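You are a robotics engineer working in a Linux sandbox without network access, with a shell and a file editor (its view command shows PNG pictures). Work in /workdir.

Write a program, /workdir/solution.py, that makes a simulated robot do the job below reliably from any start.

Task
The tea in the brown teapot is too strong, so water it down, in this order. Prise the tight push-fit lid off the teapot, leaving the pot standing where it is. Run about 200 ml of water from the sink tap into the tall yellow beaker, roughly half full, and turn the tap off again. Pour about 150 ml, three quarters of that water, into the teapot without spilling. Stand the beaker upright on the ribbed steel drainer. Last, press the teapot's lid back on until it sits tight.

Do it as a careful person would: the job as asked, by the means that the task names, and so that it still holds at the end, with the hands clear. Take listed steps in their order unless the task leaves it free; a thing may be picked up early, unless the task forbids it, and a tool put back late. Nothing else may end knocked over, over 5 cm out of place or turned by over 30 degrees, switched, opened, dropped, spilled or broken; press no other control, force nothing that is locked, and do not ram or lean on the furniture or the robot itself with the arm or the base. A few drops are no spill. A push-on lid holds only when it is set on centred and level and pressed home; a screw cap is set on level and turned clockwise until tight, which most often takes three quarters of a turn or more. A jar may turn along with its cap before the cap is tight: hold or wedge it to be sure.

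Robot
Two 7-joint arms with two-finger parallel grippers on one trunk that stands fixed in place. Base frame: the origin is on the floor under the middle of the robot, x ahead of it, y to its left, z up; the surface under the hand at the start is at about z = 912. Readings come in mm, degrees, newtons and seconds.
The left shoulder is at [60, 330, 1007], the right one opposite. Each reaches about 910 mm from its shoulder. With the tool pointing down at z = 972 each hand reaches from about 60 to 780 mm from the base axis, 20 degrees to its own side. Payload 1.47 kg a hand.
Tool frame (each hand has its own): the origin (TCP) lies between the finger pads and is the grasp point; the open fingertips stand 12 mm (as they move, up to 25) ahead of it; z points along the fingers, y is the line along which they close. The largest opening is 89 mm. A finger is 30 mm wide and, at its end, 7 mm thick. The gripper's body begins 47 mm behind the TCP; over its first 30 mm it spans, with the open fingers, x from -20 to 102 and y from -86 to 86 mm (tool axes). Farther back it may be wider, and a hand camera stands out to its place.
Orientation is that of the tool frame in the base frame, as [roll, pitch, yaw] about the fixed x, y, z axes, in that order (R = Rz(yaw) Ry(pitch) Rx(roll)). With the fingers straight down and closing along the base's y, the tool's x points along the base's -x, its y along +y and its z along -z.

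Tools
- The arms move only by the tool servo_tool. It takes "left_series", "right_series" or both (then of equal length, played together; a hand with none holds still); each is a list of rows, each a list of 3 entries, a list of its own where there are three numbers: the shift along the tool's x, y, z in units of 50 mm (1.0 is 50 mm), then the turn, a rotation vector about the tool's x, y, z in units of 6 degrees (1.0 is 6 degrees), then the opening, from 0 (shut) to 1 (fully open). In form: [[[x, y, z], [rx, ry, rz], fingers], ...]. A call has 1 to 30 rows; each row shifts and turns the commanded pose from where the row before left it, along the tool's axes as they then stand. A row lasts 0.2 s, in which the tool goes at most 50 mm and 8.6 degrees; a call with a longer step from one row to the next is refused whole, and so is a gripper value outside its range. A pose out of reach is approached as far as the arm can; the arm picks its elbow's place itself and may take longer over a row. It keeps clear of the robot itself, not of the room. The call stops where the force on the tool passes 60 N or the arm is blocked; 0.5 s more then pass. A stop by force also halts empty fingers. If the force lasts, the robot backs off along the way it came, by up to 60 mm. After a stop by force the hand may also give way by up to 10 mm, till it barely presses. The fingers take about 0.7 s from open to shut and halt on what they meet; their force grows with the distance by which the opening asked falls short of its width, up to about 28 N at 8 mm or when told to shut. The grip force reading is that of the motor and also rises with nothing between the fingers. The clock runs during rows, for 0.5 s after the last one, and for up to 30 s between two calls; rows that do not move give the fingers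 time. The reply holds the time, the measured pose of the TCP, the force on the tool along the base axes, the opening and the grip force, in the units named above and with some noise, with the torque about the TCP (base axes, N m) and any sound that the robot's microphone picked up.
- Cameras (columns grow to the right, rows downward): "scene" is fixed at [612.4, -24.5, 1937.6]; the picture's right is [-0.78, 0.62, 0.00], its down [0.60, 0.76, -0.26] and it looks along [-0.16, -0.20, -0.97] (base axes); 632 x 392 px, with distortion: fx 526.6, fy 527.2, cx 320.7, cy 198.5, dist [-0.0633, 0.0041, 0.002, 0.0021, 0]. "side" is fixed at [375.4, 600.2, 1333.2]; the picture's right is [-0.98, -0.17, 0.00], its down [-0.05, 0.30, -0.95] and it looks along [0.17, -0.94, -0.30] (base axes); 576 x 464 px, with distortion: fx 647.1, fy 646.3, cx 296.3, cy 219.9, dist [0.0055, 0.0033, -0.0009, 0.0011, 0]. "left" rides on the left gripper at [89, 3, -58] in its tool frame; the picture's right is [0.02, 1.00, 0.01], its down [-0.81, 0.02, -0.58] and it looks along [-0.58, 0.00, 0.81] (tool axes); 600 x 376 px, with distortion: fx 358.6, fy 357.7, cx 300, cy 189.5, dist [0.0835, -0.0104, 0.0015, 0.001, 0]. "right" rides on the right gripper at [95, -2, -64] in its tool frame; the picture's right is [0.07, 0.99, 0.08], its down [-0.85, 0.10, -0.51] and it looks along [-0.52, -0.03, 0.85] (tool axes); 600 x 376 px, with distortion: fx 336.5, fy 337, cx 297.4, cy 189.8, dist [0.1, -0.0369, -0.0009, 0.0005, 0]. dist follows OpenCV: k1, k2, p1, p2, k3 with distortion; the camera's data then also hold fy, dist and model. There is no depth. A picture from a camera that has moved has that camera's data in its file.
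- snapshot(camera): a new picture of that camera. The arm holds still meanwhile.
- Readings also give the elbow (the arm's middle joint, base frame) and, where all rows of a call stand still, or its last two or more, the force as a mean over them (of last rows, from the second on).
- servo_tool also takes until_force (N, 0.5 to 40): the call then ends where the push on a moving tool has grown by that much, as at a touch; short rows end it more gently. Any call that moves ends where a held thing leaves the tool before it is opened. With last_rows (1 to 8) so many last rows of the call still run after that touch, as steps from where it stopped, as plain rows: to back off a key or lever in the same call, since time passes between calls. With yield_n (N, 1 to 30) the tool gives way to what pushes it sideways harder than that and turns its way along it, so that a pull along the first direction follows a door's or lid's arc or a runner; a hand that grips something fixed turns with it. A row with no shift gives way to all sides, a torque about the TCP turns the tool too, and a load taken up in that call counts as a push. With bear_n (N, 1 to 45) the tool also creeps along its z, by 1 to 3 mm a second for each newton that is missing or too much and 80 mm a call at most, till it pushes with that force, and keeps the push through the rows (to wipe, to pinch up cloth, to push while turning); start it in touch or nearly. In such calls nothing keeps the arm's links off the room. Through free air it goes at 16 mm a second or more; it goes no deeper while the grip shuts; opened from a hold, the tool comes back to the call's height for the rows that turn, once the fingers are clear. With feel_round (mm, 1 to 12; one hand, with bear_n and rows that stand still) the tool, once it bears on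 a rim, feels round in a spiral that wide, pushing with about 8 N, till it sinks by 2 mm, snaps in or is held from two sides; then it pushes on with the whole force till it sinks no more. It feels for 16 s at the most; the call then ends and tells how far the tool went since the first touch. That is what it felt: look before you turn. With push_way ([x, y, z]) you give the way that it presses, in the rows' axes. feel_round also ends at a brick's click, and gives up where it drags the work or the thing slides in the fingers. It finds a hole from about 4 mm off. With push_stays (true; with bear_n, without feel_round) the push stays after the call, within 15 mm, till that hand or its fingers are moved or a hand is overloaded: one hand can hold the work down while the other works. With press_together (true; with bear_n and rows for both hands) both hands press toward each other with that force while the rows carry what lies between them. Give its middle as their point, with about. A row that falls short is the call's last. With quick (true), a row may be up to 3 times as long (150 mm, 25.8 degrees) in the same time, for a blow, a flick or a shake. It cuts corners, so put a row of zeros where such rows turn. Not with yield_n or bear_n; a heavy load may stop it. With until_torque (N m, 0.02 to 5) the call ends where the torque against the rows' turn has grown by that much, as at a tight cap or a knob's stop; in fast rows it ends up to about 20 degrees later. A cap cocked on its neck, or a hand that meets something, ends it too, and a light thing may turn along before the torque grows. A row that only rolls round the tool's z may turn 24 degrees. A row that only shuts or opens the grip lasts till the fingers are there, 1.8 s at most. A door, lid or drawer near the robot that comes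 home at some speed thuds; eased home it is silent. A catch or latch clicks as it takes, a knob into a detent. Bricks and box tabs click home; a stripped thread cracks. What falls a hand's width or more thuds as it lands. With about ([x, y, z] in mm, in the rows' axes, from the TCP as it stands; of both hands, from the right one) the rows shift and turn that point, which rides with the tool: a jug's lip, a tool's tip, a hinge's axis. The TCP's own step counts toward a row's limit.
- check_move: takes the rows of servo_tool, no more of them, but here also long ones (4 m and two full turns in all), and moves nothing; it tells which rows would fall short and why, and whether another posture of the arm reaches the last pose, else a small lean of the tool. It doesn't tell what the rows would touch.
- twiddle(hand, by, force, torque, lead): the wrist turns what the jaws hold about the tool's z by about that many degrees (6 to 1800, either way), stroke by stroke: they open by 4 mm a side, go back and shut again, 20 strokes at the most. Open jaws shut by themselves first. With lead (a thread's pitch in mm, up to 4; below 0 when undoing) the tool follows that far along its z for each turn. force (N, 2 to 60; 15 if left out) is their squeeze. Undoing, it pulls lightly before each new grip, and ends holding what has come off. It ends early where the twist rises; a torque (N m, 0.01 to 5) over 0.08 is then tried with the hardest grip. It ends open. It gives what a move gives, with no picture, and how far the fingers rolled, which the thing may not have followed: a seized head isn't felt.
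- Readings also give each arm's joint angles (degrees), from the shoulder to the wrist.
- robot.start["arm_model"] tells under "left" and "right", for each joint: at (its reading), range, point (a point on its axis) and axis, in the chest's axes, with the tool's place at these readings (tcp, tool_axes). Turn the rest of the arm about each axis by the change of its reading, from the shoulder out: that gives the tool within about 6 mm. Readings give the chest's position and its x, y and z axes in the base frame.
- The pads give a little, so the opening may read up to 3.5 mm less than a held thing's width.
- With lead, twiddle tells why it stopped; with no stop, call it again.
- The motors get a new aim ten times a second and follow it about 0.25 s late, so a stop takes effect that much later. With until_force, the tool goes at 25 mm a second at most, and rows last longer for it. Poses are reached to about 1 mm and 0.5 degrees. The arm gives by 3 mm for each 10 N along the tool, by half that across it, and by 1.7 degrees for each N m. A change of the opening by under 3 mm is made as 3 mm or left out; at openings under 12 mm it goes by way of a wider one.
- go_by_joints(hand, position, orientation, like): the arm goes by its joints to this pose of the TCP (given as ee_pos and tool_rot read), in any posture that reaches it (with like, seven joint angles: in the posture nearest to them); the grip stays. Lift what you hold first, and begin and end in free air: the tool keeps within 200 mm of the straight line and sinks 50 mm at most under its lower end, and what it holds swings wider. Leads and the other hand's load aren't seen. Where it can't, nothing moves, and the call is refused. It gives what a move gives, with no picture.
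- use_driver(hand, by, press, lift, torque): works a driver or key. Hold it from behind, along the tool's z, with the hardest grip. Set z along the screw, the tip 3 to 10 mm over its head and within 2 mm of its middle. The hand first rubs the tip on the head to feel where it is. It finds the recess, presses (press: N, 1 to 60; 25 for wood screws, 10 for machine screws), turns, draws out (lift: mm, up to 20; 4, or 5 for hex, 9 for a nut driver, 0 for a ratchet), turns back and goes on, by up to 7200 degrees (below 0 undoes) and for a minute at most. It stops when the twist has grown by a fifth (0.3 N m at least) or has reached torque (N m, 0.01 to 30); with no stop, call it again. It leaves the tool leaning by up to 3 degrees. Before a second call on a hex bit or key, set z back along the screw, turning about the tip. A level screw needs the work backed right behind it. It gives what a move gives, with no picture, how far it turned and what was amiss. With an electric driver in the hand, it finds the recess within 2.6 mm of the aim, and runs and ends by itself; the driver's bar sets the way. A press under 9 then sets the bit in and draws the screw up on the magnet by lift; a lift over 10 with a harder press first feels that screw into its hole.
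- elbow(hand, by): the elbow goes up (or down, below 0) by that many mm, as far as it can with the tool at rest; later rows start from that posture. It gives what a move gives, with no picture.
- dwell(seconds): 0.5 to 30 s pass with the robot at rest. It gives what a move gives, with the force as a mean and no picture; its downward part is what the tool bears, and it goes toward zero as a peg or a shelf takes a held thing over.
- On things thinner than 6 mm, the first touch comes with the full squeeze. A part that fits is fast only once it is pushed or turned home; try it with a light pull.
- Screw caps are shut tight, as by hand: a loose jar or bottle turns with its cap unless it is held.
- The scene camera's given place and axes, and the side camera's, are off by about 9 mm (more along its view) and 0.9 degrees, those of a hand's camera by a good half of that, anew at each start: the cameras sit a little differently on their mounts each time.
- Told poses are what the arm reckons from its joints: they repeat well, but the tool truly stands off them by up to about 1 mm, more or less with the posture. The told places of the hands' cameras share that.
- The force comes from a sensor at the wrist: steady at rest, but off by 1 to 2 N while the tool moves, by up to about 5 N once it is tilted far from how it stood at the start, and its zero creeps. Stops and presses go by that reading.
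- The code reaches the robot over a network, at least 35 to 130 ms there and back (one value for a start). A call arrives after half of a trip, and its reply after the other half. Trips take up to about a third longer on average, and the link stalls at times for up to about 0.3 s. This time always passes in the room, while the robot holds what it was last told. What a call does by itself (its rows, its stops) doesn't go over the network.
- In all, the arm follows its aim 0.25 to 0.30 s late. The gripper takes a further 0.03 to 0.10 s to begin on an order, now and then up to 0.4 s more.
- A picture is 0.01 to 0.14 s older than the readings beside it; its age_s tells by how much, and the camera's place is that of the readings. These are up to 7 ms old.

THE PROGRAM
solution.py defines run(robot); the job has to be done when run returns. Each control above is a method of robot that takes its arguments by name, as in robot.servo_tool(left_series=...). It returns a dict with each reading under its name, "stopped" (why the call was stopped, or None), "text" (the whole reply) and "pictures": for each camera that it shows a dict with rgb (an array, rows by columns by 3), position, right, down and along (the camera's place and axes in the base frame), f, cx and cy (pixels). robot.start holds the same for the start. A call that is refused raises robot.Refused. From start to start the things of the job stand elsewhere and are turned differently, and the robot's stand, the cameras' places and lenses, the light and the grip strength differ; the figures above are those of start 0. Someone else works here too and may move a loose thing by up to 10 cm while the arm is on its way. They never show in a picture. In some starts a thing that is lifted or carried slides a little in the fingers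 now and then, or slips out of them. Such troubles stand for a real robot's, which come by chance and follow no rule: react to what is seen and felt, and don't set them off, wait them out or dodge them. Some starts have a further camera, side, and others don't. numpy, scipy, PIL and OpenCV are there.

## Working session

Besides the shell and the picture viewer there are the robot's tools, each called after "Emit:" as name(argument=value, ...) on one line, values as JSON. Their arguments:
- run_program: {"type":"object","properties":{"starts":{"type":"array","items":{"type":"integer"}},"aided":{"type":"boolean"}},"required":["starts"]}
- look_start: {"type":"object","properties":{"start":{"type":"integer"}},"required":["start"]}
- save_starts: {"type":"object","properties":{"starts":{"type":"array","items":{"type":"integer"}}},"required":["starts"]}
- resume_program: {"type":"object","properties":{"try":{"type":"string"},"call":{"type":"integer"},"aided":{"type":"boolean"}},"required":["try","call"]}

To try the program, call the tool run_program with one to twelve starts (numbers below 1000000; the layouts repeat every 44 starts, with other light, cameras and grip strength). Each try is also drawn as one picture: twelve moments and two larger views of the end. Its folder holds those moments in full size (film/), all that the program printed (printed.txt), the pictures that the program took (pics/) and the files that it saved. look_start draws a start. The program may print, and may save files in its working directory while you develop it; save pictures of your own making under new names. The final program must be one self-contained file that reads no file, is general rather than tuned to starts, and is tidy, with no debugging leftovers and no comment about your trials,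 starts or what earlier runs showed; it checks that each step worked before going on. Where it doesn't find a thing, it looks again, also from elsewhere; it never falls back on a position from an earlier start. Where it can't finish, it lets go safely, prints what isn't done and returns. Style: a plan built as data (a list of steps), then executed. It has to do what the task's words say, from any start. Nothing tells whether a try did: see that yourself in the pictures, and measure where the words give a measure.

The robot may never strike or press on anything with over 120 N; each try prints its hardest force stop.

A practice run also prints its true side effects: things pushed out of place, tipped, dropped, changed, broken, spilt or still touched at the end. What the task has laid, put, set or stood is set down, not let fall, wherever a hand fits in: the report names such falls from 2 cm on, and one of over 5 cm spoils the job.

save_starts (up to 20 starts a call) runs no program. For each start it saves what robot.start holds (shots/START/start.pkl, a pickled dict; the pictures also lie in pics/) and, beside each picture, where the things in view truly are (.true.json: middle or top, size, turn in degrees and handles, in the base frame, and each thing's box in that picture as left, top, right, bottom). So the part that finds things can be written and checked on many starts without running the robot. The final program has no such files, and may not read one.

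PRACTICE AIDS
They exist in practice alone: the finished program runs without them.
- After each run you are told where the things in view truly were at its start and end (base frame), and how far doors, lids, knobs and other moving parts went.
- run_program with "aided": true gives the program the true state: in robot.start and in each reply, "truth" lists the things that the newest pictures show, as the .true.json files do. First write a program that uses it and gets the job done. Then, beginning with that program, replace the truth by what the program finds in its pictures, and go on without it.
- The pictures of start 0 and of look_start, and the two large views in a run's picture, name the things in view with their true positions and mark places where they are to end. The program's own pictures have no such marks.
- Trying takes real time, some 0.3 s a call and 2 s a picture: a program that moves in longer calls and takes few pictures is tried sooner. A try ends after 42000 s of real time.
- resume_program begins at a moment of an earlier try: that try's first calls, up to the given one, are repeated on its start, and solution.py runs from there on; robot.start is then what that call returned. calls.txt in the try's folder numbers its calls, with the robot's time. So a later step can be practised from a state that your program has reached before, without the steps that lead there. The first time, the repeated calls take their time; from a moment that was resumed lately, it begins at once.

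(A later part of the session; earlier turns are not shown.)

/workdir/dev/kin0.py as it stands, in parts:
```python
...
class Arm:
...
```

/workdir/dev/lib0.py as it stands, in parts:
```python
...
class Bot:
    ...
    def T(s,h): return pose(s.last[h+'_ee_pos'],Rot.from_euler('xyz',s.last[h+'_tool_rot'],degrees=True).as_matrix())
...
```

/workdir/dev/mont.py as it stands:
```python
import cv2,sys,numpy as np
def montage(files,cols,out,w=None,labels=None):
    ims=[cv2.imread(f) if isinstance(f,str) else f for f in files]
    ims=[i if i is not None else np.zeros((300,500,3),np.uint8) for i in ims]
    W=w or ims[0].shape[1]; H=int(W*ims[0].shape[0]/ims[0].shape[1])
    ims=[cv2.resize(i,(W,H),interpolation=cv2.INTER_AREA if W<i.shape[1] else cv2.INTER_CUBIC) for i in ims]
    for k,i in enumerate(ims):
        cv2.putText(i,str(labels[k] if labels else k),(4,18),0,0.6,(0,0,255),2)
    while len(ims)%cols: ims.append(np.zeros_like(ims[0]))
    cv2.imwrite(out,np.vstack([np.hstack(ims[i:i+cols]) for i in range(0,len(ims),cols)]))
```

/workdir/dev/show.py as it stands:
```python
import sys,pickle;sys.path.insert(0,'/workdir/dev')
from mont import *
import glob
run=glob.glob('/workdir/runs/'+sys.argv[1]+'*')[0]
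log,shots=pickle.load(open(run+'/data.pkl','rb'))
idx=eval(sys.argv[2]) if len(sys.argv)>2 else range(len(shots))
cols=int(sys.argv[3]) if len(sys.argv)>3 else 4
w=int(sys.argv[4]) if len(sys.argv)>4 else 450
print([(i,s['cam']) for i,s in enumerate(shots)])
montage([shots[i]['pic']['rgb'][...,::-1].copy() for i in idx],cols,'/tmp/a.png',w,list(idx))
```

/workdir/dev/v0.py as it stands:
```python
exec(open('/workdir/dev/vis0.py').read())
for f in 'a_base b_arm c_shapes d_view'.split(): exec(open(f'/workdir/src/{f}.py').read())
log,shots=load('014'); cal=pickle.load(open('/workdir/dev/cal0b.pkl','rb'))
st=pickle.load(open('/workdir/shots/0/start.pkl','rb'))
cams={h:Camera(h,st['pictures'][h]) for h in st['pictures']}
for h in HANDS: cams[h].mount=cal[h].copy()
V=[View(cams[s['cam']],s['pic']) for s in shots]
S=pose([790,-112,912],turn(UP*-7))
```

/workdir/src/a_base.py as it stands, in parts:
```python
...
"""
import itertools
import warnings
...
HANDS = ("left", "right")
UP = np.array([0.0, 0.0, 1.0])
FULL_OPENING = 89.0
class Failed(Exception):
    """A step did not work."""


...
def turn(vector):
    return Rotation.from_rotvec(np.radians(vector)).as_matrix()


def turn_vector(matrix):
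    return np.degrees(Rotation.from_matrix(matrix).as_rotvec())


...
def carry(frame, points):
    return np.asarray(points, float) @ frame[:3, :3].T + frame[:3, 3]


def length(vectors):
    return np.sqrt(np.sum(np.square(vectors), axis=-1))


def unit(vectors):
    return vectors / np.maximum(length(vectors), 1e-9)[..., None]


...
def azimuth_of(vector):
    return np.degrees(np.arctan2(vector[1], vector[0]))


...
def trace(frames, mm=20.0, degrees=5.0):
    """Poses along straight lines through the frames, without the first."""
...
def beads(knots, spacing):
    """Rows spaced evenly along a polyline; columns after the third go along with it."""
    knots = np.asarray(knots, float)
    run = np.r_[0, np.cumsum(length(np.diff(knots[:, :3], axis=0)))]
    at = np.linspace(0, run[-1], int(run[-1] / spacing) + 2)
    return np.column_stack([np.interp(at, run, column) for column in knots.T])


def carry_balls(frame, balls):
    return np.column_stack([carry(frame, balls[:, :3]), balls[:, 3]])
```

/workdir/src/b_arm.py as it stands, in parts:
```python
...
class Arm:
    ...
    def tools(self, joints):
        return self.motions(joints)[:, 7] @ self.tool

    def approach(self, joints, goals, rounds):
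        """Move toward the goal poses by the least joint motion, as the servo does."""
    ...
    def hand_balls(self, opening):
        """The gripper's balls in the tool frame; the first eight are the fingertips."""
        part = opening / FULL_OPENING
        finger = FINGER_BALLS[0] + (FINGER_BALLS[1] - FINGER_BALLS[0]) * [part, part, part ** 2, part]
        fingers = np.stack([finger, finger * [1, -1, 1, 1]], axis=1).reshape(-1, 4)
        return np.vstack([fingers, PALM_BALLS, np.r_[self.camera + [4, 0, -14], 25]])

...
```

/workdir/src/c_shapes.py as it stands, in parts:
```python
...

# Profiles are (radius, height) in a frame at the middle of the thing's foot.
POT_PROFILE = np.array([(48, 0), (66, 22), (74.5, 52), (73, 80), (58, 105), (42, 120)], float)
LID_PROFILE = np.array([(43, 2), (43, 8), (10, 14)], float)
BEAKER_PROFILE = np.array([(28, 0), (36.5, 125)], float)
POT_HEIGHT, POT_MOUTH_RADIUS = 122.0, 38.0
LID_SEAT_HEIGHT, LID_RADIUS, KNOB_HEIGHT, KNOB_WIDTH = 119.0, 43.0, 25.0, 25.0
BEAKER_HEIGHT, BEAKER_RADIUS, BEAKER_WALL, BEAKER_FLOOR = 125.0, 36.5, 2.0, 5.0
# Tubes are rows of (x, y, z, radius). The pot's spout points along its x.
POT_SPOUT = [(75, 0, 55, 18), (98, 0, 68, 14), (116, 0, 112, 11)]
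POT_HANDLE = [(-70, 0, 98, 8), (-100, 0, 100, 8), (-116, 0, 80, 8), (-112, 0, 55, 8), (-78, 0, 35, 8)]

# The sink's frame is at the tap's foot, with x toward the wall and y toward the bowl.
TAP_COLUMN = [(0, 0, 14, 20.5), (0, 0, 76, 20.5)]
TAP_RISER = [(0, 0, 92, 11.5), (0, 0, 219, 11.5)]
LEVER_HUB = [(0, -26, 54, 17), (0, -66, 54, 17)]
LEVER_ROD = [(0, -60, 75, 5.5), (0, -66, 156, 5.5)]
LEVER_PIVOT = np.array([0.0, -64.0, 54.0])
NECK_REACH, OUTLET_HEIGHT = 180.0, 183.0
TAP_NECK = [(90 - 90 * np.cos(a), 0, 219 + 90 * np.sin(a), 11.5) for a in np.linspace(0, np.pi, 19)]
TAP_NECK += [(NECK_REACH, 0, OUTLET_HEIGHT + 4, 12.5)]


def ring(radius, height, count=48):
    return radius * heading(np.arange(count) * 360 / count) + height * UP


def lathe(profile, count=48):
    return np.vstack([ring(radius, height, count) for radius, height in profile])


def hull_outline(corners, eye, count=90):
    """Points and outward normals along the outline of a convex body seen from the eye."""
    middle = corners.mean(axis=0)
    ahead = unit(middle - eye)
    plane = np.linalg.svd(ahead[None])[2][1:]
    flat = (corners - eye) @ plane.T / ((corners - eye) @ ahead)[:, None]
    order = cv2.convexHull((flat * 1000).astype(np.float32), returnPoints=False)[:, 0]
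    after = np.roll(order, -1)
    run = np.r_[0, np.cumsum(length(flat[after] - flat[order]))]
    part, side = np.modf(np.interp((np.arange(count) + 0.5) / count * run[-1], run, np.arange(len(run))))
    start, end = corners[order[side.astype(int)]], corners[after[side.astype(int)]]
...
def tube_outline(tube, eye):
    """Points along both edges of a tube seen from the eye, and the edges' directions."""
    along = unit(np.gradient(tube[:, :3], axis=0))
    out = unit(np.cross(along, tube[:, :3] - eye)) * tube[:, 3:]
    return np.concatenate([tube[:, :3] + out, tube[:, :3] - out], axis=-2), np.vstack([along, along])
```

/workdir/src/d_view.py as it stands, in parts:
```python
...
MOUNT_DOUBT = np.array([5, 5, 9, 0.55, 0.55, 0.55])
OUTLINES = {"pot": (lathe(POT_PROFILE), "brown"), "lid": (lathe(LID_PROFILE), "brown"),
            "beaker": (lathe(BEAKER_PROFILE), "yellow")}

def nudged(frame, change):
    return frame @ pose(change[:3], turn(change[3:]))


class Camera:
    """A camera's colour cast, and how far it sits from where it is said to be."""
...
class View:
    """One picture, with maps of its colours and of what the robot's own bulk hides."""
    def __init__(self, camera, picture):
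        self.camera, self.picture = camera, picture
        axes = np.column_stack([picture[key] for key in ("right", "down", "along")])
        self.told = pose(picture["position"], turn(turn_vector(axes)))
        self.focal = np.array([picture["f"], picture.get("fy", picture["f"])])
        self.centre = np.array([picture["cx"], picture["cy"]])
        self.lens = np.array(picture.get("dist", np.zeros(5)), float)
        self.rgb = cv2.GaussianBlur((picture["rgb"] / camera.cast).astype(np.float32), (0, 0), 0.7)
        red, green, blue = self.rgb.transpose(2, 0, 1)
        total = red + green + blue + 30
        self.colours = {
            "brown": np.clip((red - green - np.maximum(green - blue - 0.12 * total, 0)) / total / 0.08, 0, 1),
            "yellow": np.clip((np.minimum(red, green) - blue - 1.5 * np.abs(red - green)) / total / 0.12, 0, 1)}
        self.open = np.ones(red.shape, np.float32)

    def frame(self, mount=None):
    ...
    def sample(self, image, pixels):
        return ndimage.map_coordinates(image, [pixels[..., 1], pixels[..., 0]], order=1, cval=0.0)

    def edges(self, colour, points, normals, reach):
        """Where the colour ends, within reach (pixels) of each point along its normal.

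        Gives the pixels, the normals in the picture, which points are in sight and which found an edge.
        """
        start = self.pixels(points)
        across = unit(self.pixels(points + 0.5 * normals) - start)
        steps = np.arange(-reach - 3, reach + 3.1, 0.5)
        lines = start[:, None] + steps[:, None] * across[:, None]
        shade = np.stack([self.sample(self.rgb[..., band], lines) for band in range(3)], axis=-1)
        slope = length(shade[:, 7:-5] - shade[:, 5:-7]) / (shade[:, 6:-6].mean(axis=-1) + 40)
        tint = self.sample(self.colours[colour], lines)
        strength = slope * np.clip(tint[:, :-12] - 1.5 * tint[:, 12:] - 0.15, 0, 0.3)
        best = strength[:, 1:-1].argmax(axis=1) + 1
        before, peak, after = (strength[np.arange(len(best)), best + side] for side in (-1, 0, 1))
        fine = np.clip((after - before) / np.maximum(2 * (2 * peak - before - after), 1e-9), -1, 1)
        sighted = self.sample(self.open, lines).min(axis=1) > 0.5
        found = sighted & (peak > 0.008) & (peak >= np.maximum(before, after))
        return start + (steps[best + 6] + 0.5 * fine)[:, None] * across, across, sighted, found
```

```bash
cd /workdir && python - <<'EOF'
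import re
s=open('src/c_shapes.py').read()
a=s.index('# Profiles are'); b=s.index('def ring(')
s=s[:a]+'''# Profiles are (radius, height) in a frame at the middle of the thing's foot.
POT_PROFILE = np.array([(48, 0), (66, 22), (72, 37), (73.8, 52), (72.6, 66), (70.2, 80), (66, 93),
                        (59.2, 105), (43, 120)], float)
LID_PROFILE = np.array([(43, 2), (43, 8), (10, 14)], float)
BEAKER_PROFILE = np.array([(30, 0), (36.9, 125)], float)
POT_HEIGHT, LID_SEAT_HEIGHT, LID_RADIUS, KNOB_HEIGHT, KNOB_WIDTH = 122.0, 119.0, 43.0, 24.0, 25.0
BEAKER_HEIGHT, BEAKER_RADIUS, BEAKER_WALL, BEAKER_FLOOR = 125.0, 36.9, 2.0, 5.0
# Tubes are rows of (x, y, z, radius). The pot's spout points along its x.
POT_SPOUT = [(75, 0, 55, 18), (98, 0, 68, 14), (116, 0, 112, 11)]
POT_HANDLE = [(-70, 0, 98, 8), (-100, 0, 100, 8), (-116, 0, 80, 8), (-112, 0, 55, 8), (-78, 0, 35, 8)]

# The sink's frame is at the tap's foot, with x toward the wall and y toward the bowl.
TAP_COLUMN = [(0, 0, 14, 20.5), (0, 0, 76, 20.5)]
TAP_RISER = [(0, 0, 92, 11.5), (0, 0, 233, 11.5)]
LEVER_HUB = [(0, -26, 54, 17), (0, -66, 54, 17)]
LEVER_ROD = [(0, -60, 75, 5.5), (0, -66, 156, 5.5)]
LEVER_PIVOT, LEVER_HANDLE, LEVER_WIDTH = np.array([0, -64.5, 54]), np.array([0, -64.5, 139]), 12.0
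OUTLET = np.array([180.0, 0.0, 180.0])
TAP_NECK = [(90 - 90 * np.cos(a), 0, 233 + 90 * np.sin(a), 11.5) for a in np.linspace(0, np.pi, 19)]
TAP_NECK += [(*OUTLET + 10 * UP, 12.5)]
# Rectangles and boxes are (least x, most x, least y, most y[, least z, most z]).
BOWL = (-412, -42, 46, 477)
FREE_DRAINER = (-402, -20, -314, 8)
RIBS_X = np.linspace(-368, -55, 8)
KITCHEN = {
    "drainer and worktop": (-500, 300, -1500, BOWL[2], -900, 0),
    "far worktop": (-500, 300, BOWL[3], 1500, -900, 0),
    "bowl's front": (-500, BOWL[0], 0, 500, -900, 0),
    "bowl's back": (BOWL[1], 300, 0, 500, -900, 0),
    "cupboards": (-1500, 300, -1500, 1500, -900, -80),
    "dish rack": (-360, -28, -900, -316, 0, 138),
    "plates, low": (-335, -55, -900, -358, 0, 215),
    "plates, middle": (-308, -82, -900, -362, 0, 255),
    "plates, high": (-268, -122, -900, -366, 0, 280),
    "scouring pads": (8, 300, -900, -225, 0, 142),
    "washing-up liquid": (-8, 300, 128, 204, 0, 260),
    "hand wash": (-36, 300, 260, 400, 0, 260),
    "things beyond the bowl": (-480, 300, 530, 1500, 0, 260),
    "curtain": (25, 300, -1500, 1500, 235, 1500),
    "sill and wall": (65, 600, -1500, 1500, -900, 1500),
    "corner units": (-1500, 300, -1500, -850, -900, 1500),
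}
# These are in the base frame: the camera's pole, and where the kitchen may be till the sink is found.
POLE = (-180, -85, -75, 45, 0, 2500)
UNSEEN_KITCHEN = [(230, 2000, -2000, 2000, 0, 1190), (620, 2000, -2000, 2000, 0, 2500)]


'''+s[b:]
s+='''

def ball_ring(radius, height, size, count):
    return np.column_stack([ring(radius, height, count), np.full(count, size)])


def beaker_bore(height):
    return np.interp(height, *BEAKER_PROFILE.T[::-1]) - BEAKER_WALL


def beaker_cells():
    """The middles of the cubes of 8 cubic mm that fill the beaker."""
    cells = np.mgrid[-37:38:2, -37:38:2, BEAKER_FLOOR + 1:BEAKER_HEIGHT:2].reshape(3, -1).T
    cells = cells[length(cells[:, :2]) < beaker_bore(cells[:, 2])]
    return cells + np.random.default_rng(0).uniform(-1, 1, cells.shape)


BEAKER_CELLS = beaker_cells()
# Spout and handle look alike from above, so room is left for both on either side.
POT_ARMS = np.vstack([beads(POT_SPOUT, 14), beads(POT_HANDLE, 14)])
POT_BALLS = np.vstack([(0, 0, 52, 74), ball_ring(36, 86, 34, 10), POT_ARMS, POT_ARMS * [-1, 1, 1, 1]])
LID_BALLS = np.vstack([(0, 0, 22, 13), ball_ring(35, 16, 8, 16)])
BEAKER_BALLS = np.vstack([(0, 0, 42, 33), (0, 0, 66, 34), (0, 0, 90, 35), ball_ring(21, 19, 10, 8),
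                          ball_ring(27, 116, 11, 10)])
'''
open('src/c_shapes.py','w').write(s)
EOF
cat > src/e_hand.py <<'EOF'


# ---------------------------------------------------------------- working the robot

class Link:
    """The robot's controls, with the latest readings and the sounds heard so far."""

    def __init__(self, robot):
        self.robot, self.readings, self.sounds = robot, dict(robot.start), []

    def call(self, control, **arguments):
        try:
            reply = getattr(self.robot, control)(**arguments)
        except self.robot.Refused as refusal:
            raise Refused(f"{control} was refused: {refusal}") from refusal
        self.readings.update(reply)
        if reply.get("heard"):
            self.sounds.append(str(reply["heard"]))
        return reply

    def wait(self, seconds):
        return self.call("dwell", seconds=float(np.clip(seconds, 0.5, 30)))["t"]


class Hand:
    """One arm with its gripper, its camera and the thing that it holds."""

    def __init__(self, name, link):
        self.name, self.link, self.load, self.asked = name, link, None, FULL_OPENING
        self.side = 1 if name == "left" else -1
        readings = link.readings
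        picture = readings["pictures"].get(name) or self.picture()
        self.camera = Camera(name, picture)
        self.lens = np.linalg.inv(self.tool()) @ View(self.camera, picture).told
        chest = pose(readings["chest position"], np.array(readings["chest axes"]).T)
        self.arm = Arm(readings["arm_model"][name], chest, self.lens[:3, 3])

    def reading(self, what):
        return np.array(self.link.readings[f"{self.name}_{what}"], float)

    def tool(self):
        axes = Rotation.from_euler("xyz", self.reading("tool_rot"), degrees=True).as_matrix()
        return pose(self.reading("ee_pos"), axes)

    def joints(self):
        return self.reading("joint angles")

    def width(self):
        return float(self.reading("grip_width"))

    def force(self):
        return self.reading("contact_force")

    def picture(self):
        return self.link.call("snapshot", camera=self.name)["pictures"][self.name]

    def bulk(self):
        """The arm's balls as it stands."""
        centres, radii = self.arm.balls(self.joints()[None], np.zeros((0, 4)))
        gripper = carry_balls(self.tool(), self.arm.hand_balls(self.width()))
        return np.vstack([np.column_stack([centres[0], radii]), gripper])

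    def send(self, steps, **options):
        """Play steps given in the tool's frame; tells why they were stopped, if they were."""
        rows = [[(step[:3, 3] / 50).tolist(), (turn_vector(step[:3, :3]) / 6).tolist(),
                 self.asked / FULL_OPENING] for step in steps]
        for first in range(0, len(rows), 30):
            series = {f"{self.name}_series": rows[first:first + 30]}
            stopped = self.link.call("servo_tool", **series, **options)["stopped"]
            self.check_load()
            if stopped:
                return stopped
        return None

    def check_load(self):
        if self.load and self.width() < self.load.width - 12:
            lost, self.load = self.load, None
            lost.hand = lost.frame = None
            raise Failed(f"the {lost.name} slipped out of the fingers")

    def feel(self, frames, mm=40.0, degrees=7.0, **options):
        """Move through the frames; tells why the move was stopped, if it was."""
        path = [self.tool()]
        path += trace(path + list(frames), mm, degrees)
        return self.send([np.linalg.inv(a) @ b for a, b in zip(path, path[1:])], **options)

    def glide(self, frames, mm=40.0, degrees=7.0, **options):
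        """Move through the frames in free air."""
        stopped = self.feel(frames, mm, degrees, **options)
        if stopped or length((self.tool() - frames[-1])[:3, 3]) > 12:
            raise Failed(f"the {self.name} hand did not get there: {stopped or 'it fell short'}")

    def grip(self, opening):
        self.asked = opening
        self.send([np.eye(4)] * 3)

    def swing(self, joints):
        """Go to a posture by the joints."""
        goal = self.arm.tools(joints[None])[0]
        with warnings.catch_warnings():
            warnings.simplefilter("ignore")
            angles = Rotation.from_matrix(goal[:3, :3]).as_euler("xyz", degrees=True)
        reply = self.link.call("go_by_joints", hand=self.name, position=goal[:3, 3].tolist(),
                               orientation=angles.tolist(), like=joints.tolist())
        self.check_load()
        if reply["stopped"] or np.abs(self.joints() - joints).max() > 15:
            raise Refused(f"the {self.name} arm did not take the posture: {reply['stopped']}")

    def take(self, thing):
        self.grip(0.0)
        if abs(self.width() - thing.width) > 5:
            raise Failed(f"the fingers shut to {self.width():.0f} mm, so not on the {thing.name}")
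        thing.frame = np.linalg.inv(self.tool()) @ thing.frame
        thing.frame[1, 3] = 0.0
        thing.hand, self.load = self, thing

    def release(self, opening):
        if self.load:
            self.load.frame, self.load.hand = self.load.pose(), None
        self.load = None
        self.grip(opening)
EOF
sed -i 's|    """A step did not work."""|    """A step did not work."""\n\n\nclass Refused(Failed):\n    """The robot did not make a move as it was asked to."""|' src/a_base.py
cat > src/f_world.py <<'EOF'


# ---------------------------------------------------------------- what is known of the room

@dataclass(eq=False)
class Thing:
    """A loose thing. Its frame is in the tool's while a hand holds it, and None while it is lost."""
    name: str
    colour: str
    profile: np.ndarray
    balls: np.ndarray
    width: float = 0.0
    frame: np.ndarray = None
    hand: Hand = None

    def pose(self):
        return self.hand.tool() @ self.frame if self.hand else self.frame

    def foot(self):
        return self.pose()[:3, 3]

    def bulk(self):
        return np.zeros((0, 4)) if self.frame is None else carry_balls(self.pose(), self.balls)


class World:
    def __init__(self, robot):
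        self.link = Link(robot)
        self.hands = self.left, self.right = [Hand(name, self.link) for name in HANDS]
        self.things = self.pot, self.lid, self.beaker = (
            Thing("teapot", "brown", POT_PROFILE, POT_BALLS),
            Thing("lid", "brown", LID_PROFILE, LID_BALLS, KNOB_WIDTH),
            Thing("beaker", "yellow", BEAKER_PROFILE, BEAKER_BALLS, 70.0))
        self.top = 912.0
        self.sink = self.neck = None

    def other(self, hand):
        return self.right if hand is self.left else self.left

    def boxes(self):
        """Pairs of a frame and the boxes that stand in it."""
        if self.sink is None:
            return [(np.eye(4), np.array([POLE, *UNSEEN_KITCHEN]))]
        return [(np.eye(4), np.array([POLE])), (self.sink, np.array(list(KITCHEN.values())))]

    def balls(self, without=()):
        """The tap's and the things' balls, leaving out those named."""
        parts = {thing.name: thing.bulk() for thing in self.things}
        if self.sink is not None:
            body = np.vstack([beads(tube, 14) for tube in (TAP_COLUMN, TAP_RISER, LEVER_HUB)])
            parts["tap"] = np.vstack([carry_balls(self.sink, body), carry_balls(self.neck, beads(TAP_NECK, 14))])
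            parts["lever"] = carry_balls(self.sink, beads(LEVER_ROD, 10))
        return np.vstack([np.zeros((0, 4))] + [balls for name, balls in parts.items() if name not in without])

    def free_spots(self, thing, border, spacing=25):
        """Places on the drainer for the thing, each with its gap to the other things."""
        x0, x1, y0, y1 = np.array(FREE_DRAINER) + border * np.array([1, -1, 1, -1])
        grid = itertools.product(*(np.linspace(a, b, int((b - a) / spacing) + 2) for a, b in ((x0, x1), (y0, y1))), [0])
        spots = carry(self.sink, list(grid))
        spots[:, 2] = self.top
        balls = self.balls([thing.name])
        gaps = (length(spots[:, None, :2] - balls[:, :2]) - balls[:, 3]).min(axis=1) - thing.profile[:, 0].max()
        return [(spot, gap) for spot, gap in zip(spots, gaps) if gap > 8]
EOF
cat > src/g_plan.py <<'EOF'


# ---------------------------------------------------------------- planning moves

LEAST_GAP, LINK_MARGIN, JOINT_MARGIN = 5.0, 12.0, 6.0
SEED_POSTURES = np.random.default_rng(1).uniform([-60, -40, -70, 25, -170, -60, -170],
                                                 [90, 60, 70, 130, 170, 130, 170], (24, 7))


@dataclass
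class Stroke:
    """One way to do something: the poses that the tool passes, and how little that way is liked."""
    frames: list
    cost: float = 0.0
    note: object = None


def ball_gaps(points, balls):
    if not len(balls):
        return np.full(points.shape[:-1], np.inf)
    squares = np.sum(points ** 2, axis=-1)[..., None] - 2 * points @ balls[:, :3].T + np.sum(balls[:, :3] ** 2, axis=1)
    return (np.sqrt(np.abs(squares)) - balls[:, 3]).min(axis=-1)


def box_gaps(points, boxes):
    beyond = np.maximum(boxes[:, ::2] - points[..., None, :], points[..., None, :] - boxes[:, 1::2])
    return length(np.maximum(beyond, 0)).min(axis=-1)


class Planner:
    """Finds postures and ways for one arm that keep clear of the room and of the robot."""

    def __init__(self, world, hand, opening=None, without=(), load=None):
        self.hand, self.arm = hand, hand.arm
        self.hand_balls = hand.arm.hand_balls(hand.width() if opening is None else opening)
        if hand.load:
            load, without = carry_balls(hand.load.frame, hand.load.balls), [*without, hand.load.name]
        self.own = len(self.arm.link_balls) + len(self.hand_balls)
        if load is not None:
            self.hand_balls = np.vstack([self.hand_balls, load])
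        self.balls = np.vstack([world.balls(without), world.other(hand).bulk() + [0, 0, 0, 8]])
        self.boxes = [(np.linalg.inv(frame), boxes) for frame, boxes in world.boxes()]
        carriers = np.r_[self.arm.carriers, [8] * len(self.hand_balls)]
        self.pairs = np.nonzero(carriers[:, None] + 3 <= carriers)
        self.margins = np.where(carriers < 8, LINK_MARGIN, 0.0) - 1000.0 * (carriers == 1)
        self.random = np.random.default_rng(int(hand.link.readings["t"] * 10))

    def gaps(self, joints):
        """Per posture, the least gap round arm and load, and round the arm alone."""
        if len(joints) > 200:
            return np.hstack([self.gaps(joints[:200]), self.gaps(joints[200:])])
        centres, radii = self.arm.balls(joints, self.hand_balls)
        gaps = ball_gaps(centres, self.balls)
        for frame, boxes in self.boxes:
            gaps = np.minimum(gaps, box_gaps(carry(frame, centres), boxes))
        gaps -= radii + self.margins
        a, b = self.pairs
        inner = (length(centres[:, a] - centres[:, b]) - radii[a] - radii[b]).min(axis=1) - LINK_MARGIN
        return np.minimum([gaps.min(axis=1), gaps[:, :self.own].min(axis=1)], inner)

    def slack(self, joints):
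        return np.minimum(joints - self.arm.low, self.arm.high - joints).min(axis=1)

    def follow(self, strokes, which, joints, least=LEAST_GAP):
        """The cost of each posture's run through its stroke; infinite where it can't be made."""
        paths = {index: [strokes[index].frames[0], *trace(strokes[index].frames, 25, 8)] for index in set(which)}
        ends = np.array([len(paths[index]) for index in which])
        joints, worst = joints.copy(), np.zeros(len(joints))
        for step in range(max(ends, default=0)):
            going = np.flatnonzero(np.isfinite(worst) & (step < ends))
            if not len(going):
                break
            goals = np.array([paths[index][step] for index in which[going]])
            after, error = self.arm.approach(joints[going], goals, 4)
            (gap, arm_gap), slack = self.gaps(after), self.slack(after)
            jump = np.abs(after - joints[going]).max(axis=1)
            cost = (np.maximum(35 - arm_gap, 0) / 15) ** 2 + (np.maximum(25 - slack, 0) / 15) ** 2 + (jump / 20) ** 2
            cost[(error > 2) | (gap < least) | (slack < JOINT_MARGIN) | (jump > 32)] = np.inf
            joints[going], worst[going] = after, np.maximum(worst[going], cost)
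        return worst + np.array([strokes[index].cost for index in which])

    def from_here(self, strokes):
        """The cost of each stroke if the tool goes straight from where it is to its start."""
        joints = self.hand.joints()[None]
        here = self.arm.tools(joints)[0]
        led = [replace(stroke, frames=[here, *stroke.frames]) for stroke in strokes]
        least = min(LEAST_GAP, self.gaps(joints)[0, 0] - 2)
        return self.follow(led, np.arange(len(led)), joints.repeat(len(led), axis=0), least)

    def postures(self, strokes):
        """Rows of (cost, stroke, posture at its start) for all ways found, the best first."""
        now = self.hand.joints()
        seeds = np.vstack([now, SEED_POSTURES])
        which = np.arange(len(strokes)).repeat(len(seeds))
        goals = np.array([stroke.frames[0] for stroke in strokes])[which]
        joints, error = self.arm.approach(np.tile(seeds, (len(strokes), 1)), goals, 24)
        usable = (error < 1) & (self.slack(joints) > JOINT_MARGIN)
        which, joints = which[usable], joints[usable]
        costs = self.follow(strokes, which, joints) + length(joints - now) / 200
        return [(costs[i], strokes[which[i]], joints[i]) for i in np.argsort(costs) if np.isfinite(costs[i])]

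    def clear(self, start, end, least):
        line = np.linspace(start, end, int(np.abs(end - start).max() / 2.5) + 2)
        if self.gaps(line[::6])[0].min() < least:
            return False
        ease = np.minimum(np.arange(len(line)), np.arange(len(line))[::-1])
        return np.all(self.gaps(line)[0] >= np.minimum(least + 3 * ease, 20))

    def route(self, goal):
        """Postures with free straight joint moves between them, from the present one to the goal."""
        start = self.hand.joints()
        least = min(LEAST_GAP, self.gaps(start[None])[0, 0] - 1)
        if self.gaps(goal[None])[0, 0] < least:
            return None
        if self.clear(start, goal, least):
            return [start, goal]
        outs, backs = [[start]], [[goal]]
        for spread in (12, 25, 45):
            vias = start + self.random.uniform(0, 1, (60, 1)) * (goal - start) + self.random.normal(0, spread, (60, 7))
            vias = vias[(self.gaps(vias)[0] > 35) & (self.slack(vias) > JOINT_MARGIN)]
            for via in vias[np.argsort(length(vias - start) + length(vias - goal))][:15]:
                out = next((way for way in outs[:5] if self.clear(way[-1], via, least)), None)
                back = next((way for way in backs[:5] if self.clear(via, way[0], least)), None)
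                if out and back:
                    return [*out, via, *back]
                outs += [[*out, via]] if out else []
                backs += [[via, *back]] if back else []
        return None

    def hops(self, start, end):
        """Split a joint move into parts in which the tool keeps near a straight line."""
        places = self.arm.tools(np.linspace(start, end, 11))[:, :3, 3]
        sag = min(places[0, 2], places[-1, 2]) - places[:, 2].min()
        if sag < 25 and length(places - np.linspace(places[0], places[-1], 11)).max() < 120:
            return [end]
        return self.hops(start, (start + end) / 2) + self.hops((start + end) / 2, end)


def reach(world, hand, strokes, **surroundings):
    """Choose the best of the strokes, bring the hand to its start and give that stroke back.

    The surroundings are the Planner's options for the stroke itself.
    """
    for _ in range(4):
        planner, mover = Planner(world, hand, **surroundings), Planner(world, hand)
        starts = [Stroke(stroke.frames[:1]) for stroke in strokes]
        direct = planner.from_here(strokes) + 0.3 * mover.from_here(starts) - 0.5
        best = int(np.argmin(direct))
        good_enough = direct[best] < min(stroke.cost for stroke in strokes) + 0.2
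        options = [] if good_enough else [row for row in planner.postures(strokes)[:8] if row[0] < direct[best]]
        routes = ((stroke, mover.route(joints)) for _, stroke, joints in options)
        stroke, route = next((pair for pair in routes if pair[1]), (strokes[best], None))
        if route is None and np.isinf(direct[best]):
            break
        if route is None:
            hand.glide(stroke.frames[:1])
            return stroke
        try:
            for start, end in zip(route, route[1:]):
                for joints in mover.hops(start, end):
                    hand.swing(joints)
            return stroke
        except Refused:
            continue
    raise NoWay(f"the {hand.name} hand has no free way")
EOF
sed -i 's|^class Refused(Failed):|class NoWay(Failed):\n    """No free way was found for a move."""\n\n\nclass Refused(Failed):|' src/a_base.py
python dev/show.py 009 "[0,2,4,5,6,8,11,12]" 4 450
```

```text
[(0, 'right'), (1, 'side'), (2, 'right'), (3, 'side'), (4, 'left'), (5, 'left'), (6, 'left'), (7, 'side'), (8, 'left'), (9, 'side'), (10, 'scene'), (11, 'right'), (12, 'right'), (13, 'side')]
```

View /tmp/a.png

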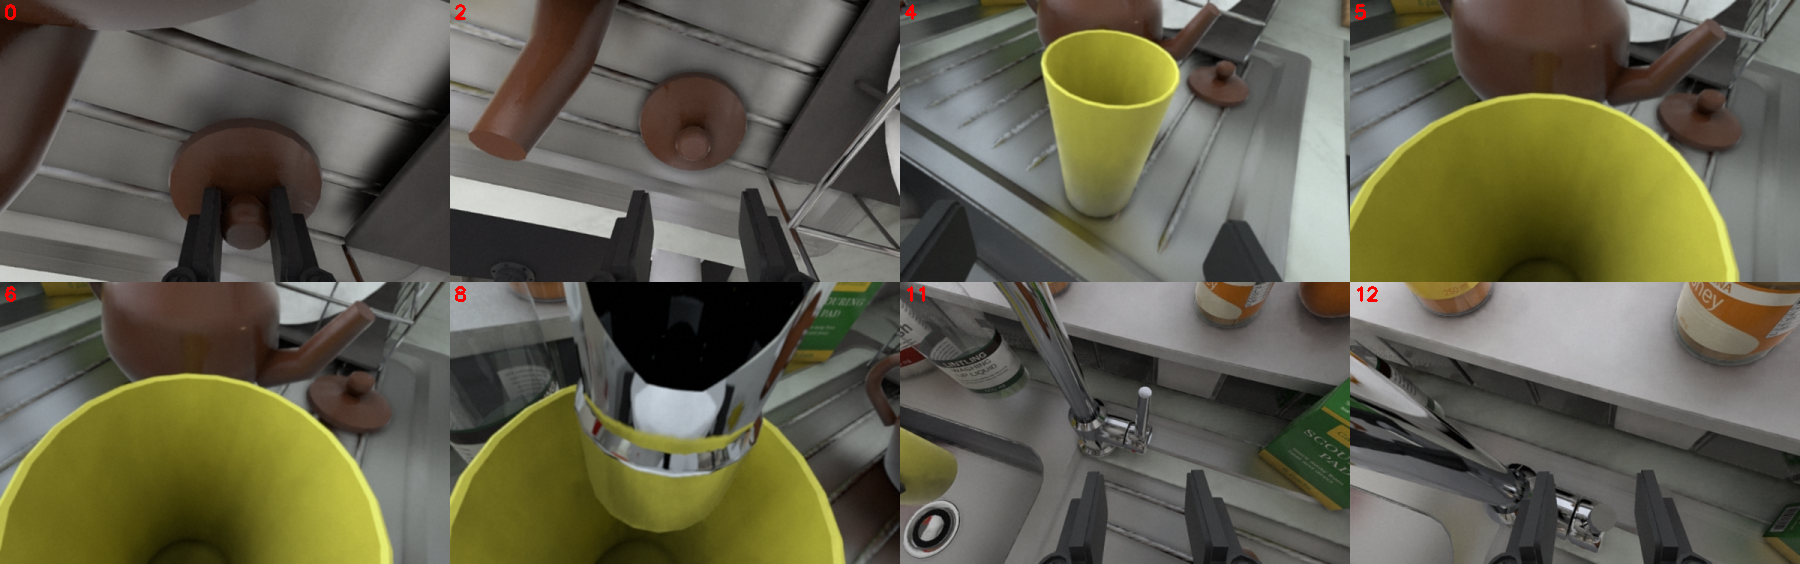

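```bash
cd /workdir && python - <<'EOF'
s=open('src/d_view.py').read()
a=s.index('OUTLINES = '); b=s.index('def nudged')
s=s[:a]+'\n\n'+s[b:]
s=s.replace('''        self.open = np.ones(red.shape, np.float32)
''','''        self.paleness = (blue + 2) / (red + green + 8)
        self.slopes = np.gradient(np.log(total + 60))[::-1]
        self.open = np.ones(red.shape, np.float32)
''')
s=s.replace('''    def edges(self''','''    def behind(self, balls):
        """The same view, with what these balls cover marked as hidden."""
        view = copy.copy(self)
        view.open = self.open.copy()
        frame = self.frame()
        toward = balls[:, :3] - frame[:3, 3]
        across = unit(np.cross(toward, frame[:3, 1]))
        planes = np.stack([across, np.cross(unit(toward), across)], axis=1)
        rims = balls[:, None, :3] + ring(1.05, 0, 12)[:, :2] @ planes * balls[:, 3, None, None]
        ahead = ((rims - frame[:3, 3]) @ frame[:3, 2]).min(axis=1) > 5
        for rim in self.pixels(rims[ahead]):
            cv2.fillConvexPoly(view.open, rim.round().astype(np.int32), 0.0)
        return view

    def edges(self''')
open('src/d_view.py','w').write(s)
s=open('src/a_base.py').read()
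s=s.replace('import itertools','import copy\nimport itertools').replace('brentq, ','')
open('src/a_base.py','w').write(s)
EOF
cat > src/h_find.py <<'EOF'


# ---------------------------------------------------------------- finding things in pictures

def peaks(scores, size, count):
    """Flat indices of the highest local maxima."""
    tops = np.flatnonzero(scores == ndimage.maximum_filter(scores, size))
    return tops[np.argsort(-scores.flat[tops])][:count]


def edge_votes(views, tubes, frames):
    """How well the pictures' edges follow the tubes' outlines, for each of the tubes' frames."""
    middle = np.linalg.inv(frames[len(frames) // 2])
    votes = np.zeros(len(frames))
    for view in views:
        eye = carry(middle, view.eye())
        points, along = (np.vstack(part) for part in zip(*(tube_outline(tube, eye) for tube in tubes)))
        here, there = (view.pixels(local @ frames[:, :3, :3].transpose(0, 2, 1) + frames[:, None, :3, 3])
                       for local in (points, points + along))
        run = unit(there - here)
        right, down = (view.sample(slope * view.open, here) for slope in view.slopes)
        edge = np.abs(right * run[..., 1] - down * run[..., 0])
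        clutter = np.abs(right * run[..., 0] + down * run[..., 1])
        votes += (np.tanh(edge / 0.08) - np.tanh(clutter / 0.08)).mean(axis=1)
    return votes


def placements(frame, xs=(0,), ys=(0,), yaws=(0,)):
    grid = np.array(list(itertools.product(xs, ys, yaws)), float)
    changes = np.tile(np.eye(4), (len(grid), 1, 1))
    changes[:, :2, 3], changes[:, :3, :3] = grid[:, :2], turn(grid[:, 2:] * UP)
    return frame @ changes


def span(half, step):
    return np.arange(-half, half + step / 2, step)


def best_placement(views, tubes, frame, **ranges):
    frames = placements(frame, **ranges)
    votes = edge_votes(views, tubes, frames)
    return frames[votes.argmax()], votes.max()


def seam(x0, x1, y0, y1):
    return beads([(x0, y0, 1, 0.8), (x1, y1, 1, 0.8)], 30)


LENGTHWISE_SEAMS = ([seam(x, x, -300, -15) for x in RIBS_X] + [seam(x, x, 90, 430) for x in BOWL[:2]]
                    + [seam(x, x, -300, 450) for x in (-450, -496)])
CROSSWISE_SEAMS = [seam(-380, -80, y, y) for y in (*BOWL[2:], *BOWL[2:], 514)]
TAP_BODY = [beads(tube, 4) for tube in (TAP_COLUMN, TAP_RISER, LEVER_HUB, LEVER_ROD)]


def find_sink(views, top):
    """The sink's frame from its ribs, rims and tap, and by how much it beats the next best."""
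    xs, yaws = span(220, 3), span(15, 1)
    frames = placements(pose([800, 0, top]), xs=xs, yaws=yaws)
    votes = edge_votes(views, LENGTHWISE_SEAMS, frames).reshape(len(xs), len(yaws))
    whole = LENGTHWISE_SEAMS + CROSSWISE_SEAMS + TAP_BODY
    found = []
    for frame in frames[peaks(votes, (15, 31), 5)]:
        frame, _ = best_placement(views, whole, frame, ys=span(300, 3))
        found.append(best_placement(views, whole, frame, xs=span(4, 2), ys=span(4, 2), yaws=span(0.8, 0.4)))
    found.sort(key=lambda pair: -pair[1])
    return found[0][0], found[0][1] / max(found[1][1], 1e-6)


def fit_tap(views, sink):
    """The sink's frame set exactly on the tap, and the frame of the tap's swivelling neck."""
    sink, _ = best_placement(views, TAP_BODY, sink, xs=span(10, 1), ys=span(10, 1))
    neck = sink @ pose(0, turn(UP * 180))
    for yaws in (span(90, 1), span(6, 0.5)):
        neck, _ = best_placement(views, [beads(TAP_NECK, 4)], neck, yaws=yaws)
    return sink, neck


def colour_spots(thing, views, centre, half):
    """The places round the centre where the thing would cover most of its own colour."""
    xs, ys = span(half[0], 7), span(half[1], 7)
    frames = placements(pose(centre), xs, ys)
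    heights = np.linspace(*thing.profile[[0, -1], 1], 5)[1:]
    body = lathe(zip(0.9 * np.interp(heights, *thing.profile.T[::-1]), heights), 10)
    votes = sum(view.sample((2 * view.colours[thing.colour] - 1) * view.open,
                            view.pixels(frames[:, None, :3, 3] + body)).mean(axis=1) for view in views)
    votes = ndimage.gaussian_filter(votes.reshape(len(xs), len(ys)), 1)
    return [frames[index] for index in peaks(votes, 11, 3) if votes.flat[index] > 0.05]


@dataclass
class Fit:
    """An outline laid on the pictures: its frame, the edge points found and how firmly they fix it."""
    frame: np.ndarray
    points: np.ndarray
    firmness: np.ndarray
    share: float

    def good(self):
        return len(self.points) >= 20 and self.share > 0.42


def fit_outline(thing, views, frame, about, doubt, reaches=(14, 8, 4, 2, 2)):
    """Shift and turn a thing in the frame `about`, within the doubt, onto its edges in the views."""
    corners, relative = lathe(thing.profile), np.linalg.inv(about) @ frame
    doubt = np.asarray(doubt, float) + 1e-3
    change = np.zeros(6)
    for reach_mm in reaches:
        frame = nudged(about, change) @ relative
        firmness, pull, hits, sighted_count = np.diag(doubt ** -2), -change / doubt ** 2, [np.zeros((0, 3))], 0
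        for view in views:
            points, normals = hull_outline(carry(frame, corners), view.eye())
            scale = view.focal[0] / length(points - view.eye()).mean()
            pixels, across, sighted, found = view.edges(thing.colour, points, normals, round(max(reach_mm * scale, 3)))
            local = carry(np.linalg.inv(nudged(about, change)), points[found])
            moved = [view.pixels(carry(nudged(about, change + step), local)) for step in 0.1 * np.eye(7, 6, -1)]
            offsets = np.sum((np.array(moved) - pixels[found]) * across[found], axis=-1)
            rates, miss, noise = (offsets[1:] - offsets[0]) / 0.1, offsets[0], 0.5 + 0.15 * scale
            weights = 1 / (1 + (miss / (noise * reach_mm / 2)) ** 2) / noise ** 2 / 4
            firmness += (rates * weights) @ rates.T
            pull -= rates @ (weights * miss)
            hits.append(points[found][np.abs(miss) < 2.5 * noise])
            sighted_count += sighted.sum()
        change += np.linalg.solve(firmness, pull)
    hits = np.vstack(hits)
    return Fit(nudged(about, change) @ relative, hits, firmness, len(hits) / max(sighted_count, 1))


def volume_below(beaker, level):
    return 0.008 * np.sum(carry(beaker, BEAKER_CELLS)[:, 2] < level)


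def water_in(view, beaker):
    """The water in the beaker, from where the yellow of its inner wall turns pale; None if nowhere."""
    wall = carry(beaker, lathe([(beaker_bore(height), height) for height in (BEAKER_FLOOR, BEAKER_HEIGHT)], 120))
    low, high = wall.reshape(2, -1, 3)
    levels = np.arange(low[:, 2].min(), high[:, 2].min() + 3, 0.25)
    parts = (levels[:, None] - low[:, 2]) / np.maximum(high[:, 2] - low[:, 2], 1)
    points = low + parts[..., None] * (high - low)
    local, eye = (carry(np.linalg.inv(beaker), place) for place in (points, view.eye()))
    at_rim = eye + (local - eye) * (eye[2] - BEAKER_HEIGHT) / np.maximum(eye[2] - local[..., 2:], 1)
    pixels = view.pixels(points)
    seen = (parts > 0.03) & (parts < 0.95) & (length(at_rim[..., :2]) < BEAKER_RADIUS - 4)
    seen &= view.sample(view.open, pixels) > 0.9
    paleness = view.sample(view.paleness, pixels)
    both = seen[:-12] & seen[12:]
    drops = np.sum(np.clip(paleness[:-12] - paleness[12:], -0.15, 0.15) * both, axis=1) / (both.sum(axis=1) + 6)
    drops = ndimage.gaussian_filter1d(drops, 3)
    return volume_below(beaker, levels[drops.argmax() + 6]) if drops.max() > 0.025 else None
EOF
cat > dev/build.py <<'EOF'
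import glob,sys
src=''.join(open(f).read() for f in sorted(glob.glob('/workdir/src/*.py')))
if __name__=='__main__':
    open('/workdir/solution.py','w').write(src+''.join('\n\n'+open(f'/workdir/dev/{f}.py').read() for f in sys.argv[1:]))
EOF
sed -i "s|^for f in 'a_base.*|for f in sorted(glob.glob('/workdir/src/*.py')): exec(compile(open(f).read(),f,'exec'))|" dev/v0.py
cat > /tmp/t6.py <<'EOF'
exec(open('/workdir/dev/v0.py').read())
pot=Thing("teapot", "brown", POT_PROFILE, POT_BALLS); bk=Thing("beaker", "yellow", BEAKER_PROFILE, BEAKER_BALLS, 70.0)
ims=[]
for i,v in enumerate(V[:17]):
    if v.camera.name not in HANDS: continue
    im=v.picture['rgb'][...,::-1].copy()
    for th,p in ((pot,[615,-186,912]),(bk,[404,-196,912])):
        t=time.time(); sp=colour_spots(th,[v],[600,-100,912],(300,350))
        for s in sp:
            f=fit_outline(th,[v],s,s,[20,20,6,0,0,0]); print(i,th.name,s[:2,3]-p[:2],f.frame[:3,3]-p,len(f.points),round(f.share,2),np.sqrt(np.diag(np.linalg.inv(f.firmness)))[:3],round(time.time()-t,2))
            for q in v.pixels(f.points): cv2.circle(im,(int(round(q[0])),int(round(q[1]))),1,(255,255,0),-1)
    if i in (3,4,5,10,11): ims+=[im,cv2.cvtColor((v.colours['brown']*255).astype(np.uint8),cv2.COLOR_GRAY2BGR)]
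montage(ims[:8],4,'/tmp/a.png',450)
t=time.time(); F,m=find_sink([V[0],View(cams['left'],st['pictures']['left'])],912); print(F[:3,3],azimuth_of(F[:3,0]),m,time.time()-t)
for idx in ([4,10],[8,14],[9,15],[5,11],[4,5,8,9,10,11,14,15]):
    a,b=fit_tap([V[i] for i in idx],F); print(a[:3,3],azimuth_of(b[:3,0])+7)
EOF
python /tmp/t6.py
```

```text
0 teapot [7. 2.] [21.24  0.25 -9.53] 53 0.59 [2.41 0.53 1.9 ] 0.08
0 beaker [15. -2.] [-0.89  0.26  2.28] 67 0.74 [1.35 0.23 1.75] 0.05
3 teapot [0. 2.] [ 0.69  0.2  -4.48] 78 0.87 [0.2  0.22 0.7 ] 0.04
4 teapot [0. 2.] [ 2.05  1.01 -1.37] 52 0.58 [0.5  0.35 0.75] 0.04
5 teapot [7. 2.] [ 8.52 -0.22 -0.53] 44 0.49 [0.66 0.38 0.73] 0.05
6 teapot [7. 2.] [7.51 2.49 1.29] 31 0.62 [1.72 0.82 3.11] 0.05
6 beaker [1. 5.] [0.48 0.03 0.08] 86 0.96 [0.17 0.18 0.6 ] 0.04
7 beaker [-13.  -2.] [ 0.62  0.23 -0.4 ] 75 0.83 [0.37 0.15 0.66] 0.04
9 teapot [-14.  16.] [-2.07 -1.3  -0.12] 16 1.0 [1.08 1.15 5.98] 0.04
10 teapot [ 7. -5.] [ 4.9  -7.13 -3.42] 41 0.46 [0.49 0.84 0.92] 0.04
10 beaker [ -6. -16.] [ 0.54  2.16 -0.9 ] 13 0.22 [1.12 2.87 4.29] 0.04
11 teapot [  7. -12.] [ 2.53 -6.53  1.9 ] 35 0.39 [0.42 1.02 0.5 ] 0.05
11 beaker [ 1. 12.] [ 7.7  21.87  6.21] 31 0.72 [0.98 3.04 1.36] 0.05
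12 teapot [14. -5.] [ 14.94 -21.41  -0.9 ] 4 0.08 [2.76 5.76 1.91] 0.05
12 teapot [ 189. -236.] [ 195.91 -260.52    7.54] 8 0.2 [ 8.56 13.68  4.69] 0.06
12 beaker [ 1. -2.] [0.21 0.24 0.62] 65 0.72 [0.18 1.12 0.48] 0.04
13 teapot [14.  2.] [13.48 -5.9  -5.4 ] 32 0.54 [1.17 1.   1.74] 0.04
13 beaker [  8. -16.] [0.69 0.68 0.14] 67 0.74 [0.25 0.54 0.77] 0.04
14 teapot [0. 2.] [ 0.53 -0.18  1.22] 29 0.62 [2.1  1.76 2.23] 0.04
14 teapot [ -42. -103.] [-52.36 -99.36  -0.8 ] 2 0.12 [ 5.39 15.8   5.89] 0.05
14 teapot [-63.  93.] [-67.43  95.88  -0.29] 2 0.12 [ 3.54 18.39  5.92] 0.06
15 teapot [ 0. -5.] [ 1.67 -7.46 -3.13] 46 0.51 [0.36 1.27 1.07] 0.05
16 teapot [ 0. -5.] [ 1.94 -7.29 -6.16] 41 0.61 [0.43 1.1  1.44] 0.05
16 beaker [ 1. -2.] [1.7  2.21 0.5 ] 28 0.54 [1.32 2.58 5.77] 0.04
[ 790.46 -110.42  912.  ] -7.0 1.46555508536226 1.3287718296051025
[ 790.34 -111.41  912.  ] 170.5
[ 791.33 -111.53  912.  ] 128.0
[ 790.34 -111.41  912.  ] 128.0
[ 791.21 -112.52  912.  ] 158.0
[ 790.34 -111.41  912.  ] 128.0
```

View /tmp/a.png

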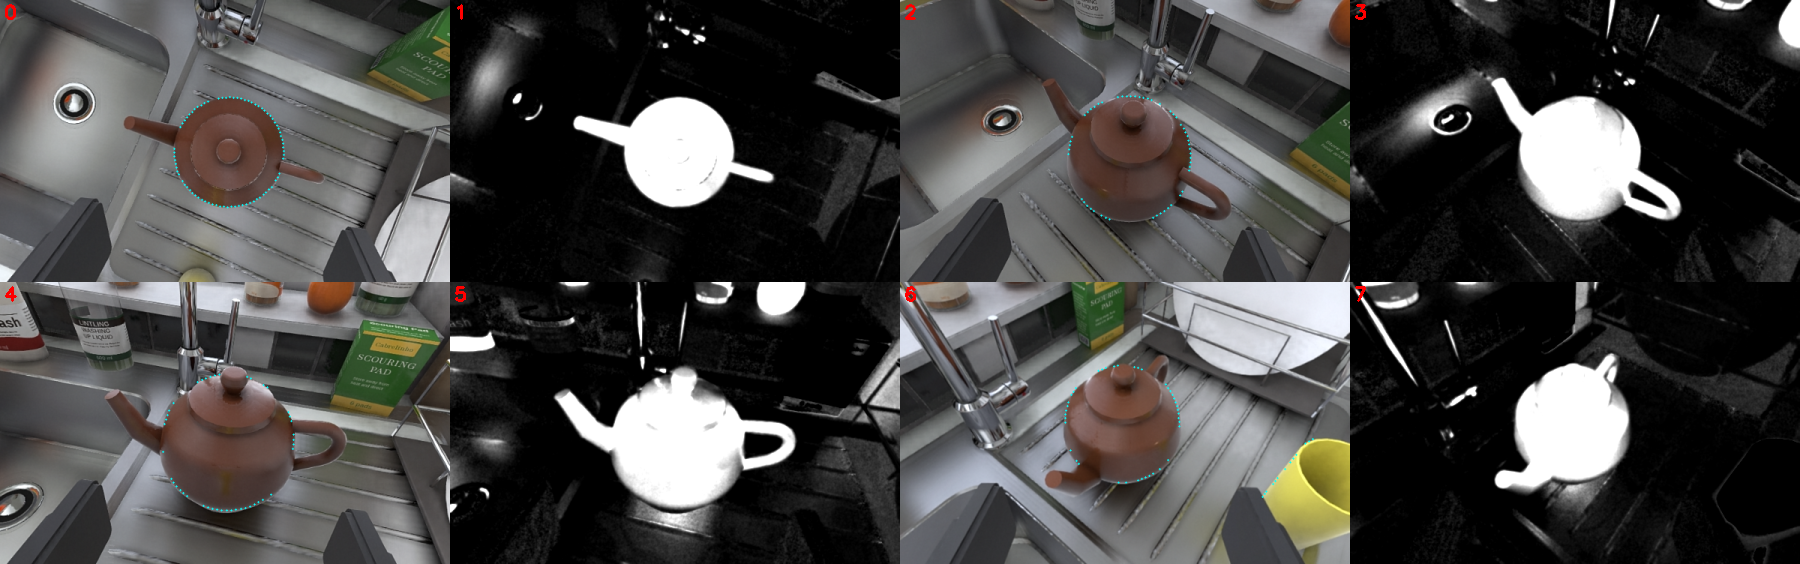

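```bash
cd /workdir && cat > /tmp/t7.py <<'EOF'
exec(open('/workdir/dev/v0.py').read())
o=np.array([615,-186,912.]); ims=[]
for i in (11,12,5,10,4,3):
    v=V[i]; P,N=hull_outline(lathe(POT_PROFILE)+o,v.eye(),60); px=v.pixels(P); c=(px.min(0)+px.max(0))/2; k=520/np.ptp(px,axis=0).max()
    M=np.array([[k,0,290-k*c[0]],[0,k,290-k*c[1]]]); im=cv2.warpAffine(((v.picture['rgb'][...,::-1]/255.)**.75*255).astype(np.uint8),M,(580,580),flags=cv2.INTER_CUBIC)
    for j,(q,p) in enumerate(zip(px@M[:,:2].T+M[:,2],P)):
        cv2.circle(im,(int(round(q[0])),int(round(q[1]))),2,(255,255,0),-1)
        if j%4==0: cv2.putText(im,str(int(p[2]-912)),(int(q[0])+3,int(q[1])),0,.4,(0,255,255),1)
    for q in v.pixels(lathe([(43,127),(43,121)],24)+o)@M[:,:2].T+M[:,2]: cv2.circle(im,(int(round(q[0])),int(round(q[1]))),1,(0,255,0),-1)
    ims.append(im)
montage(ims,3,'/tmp/a.png',580)
EOF
python /tmp/t7.py
```

```text
(no output)
```

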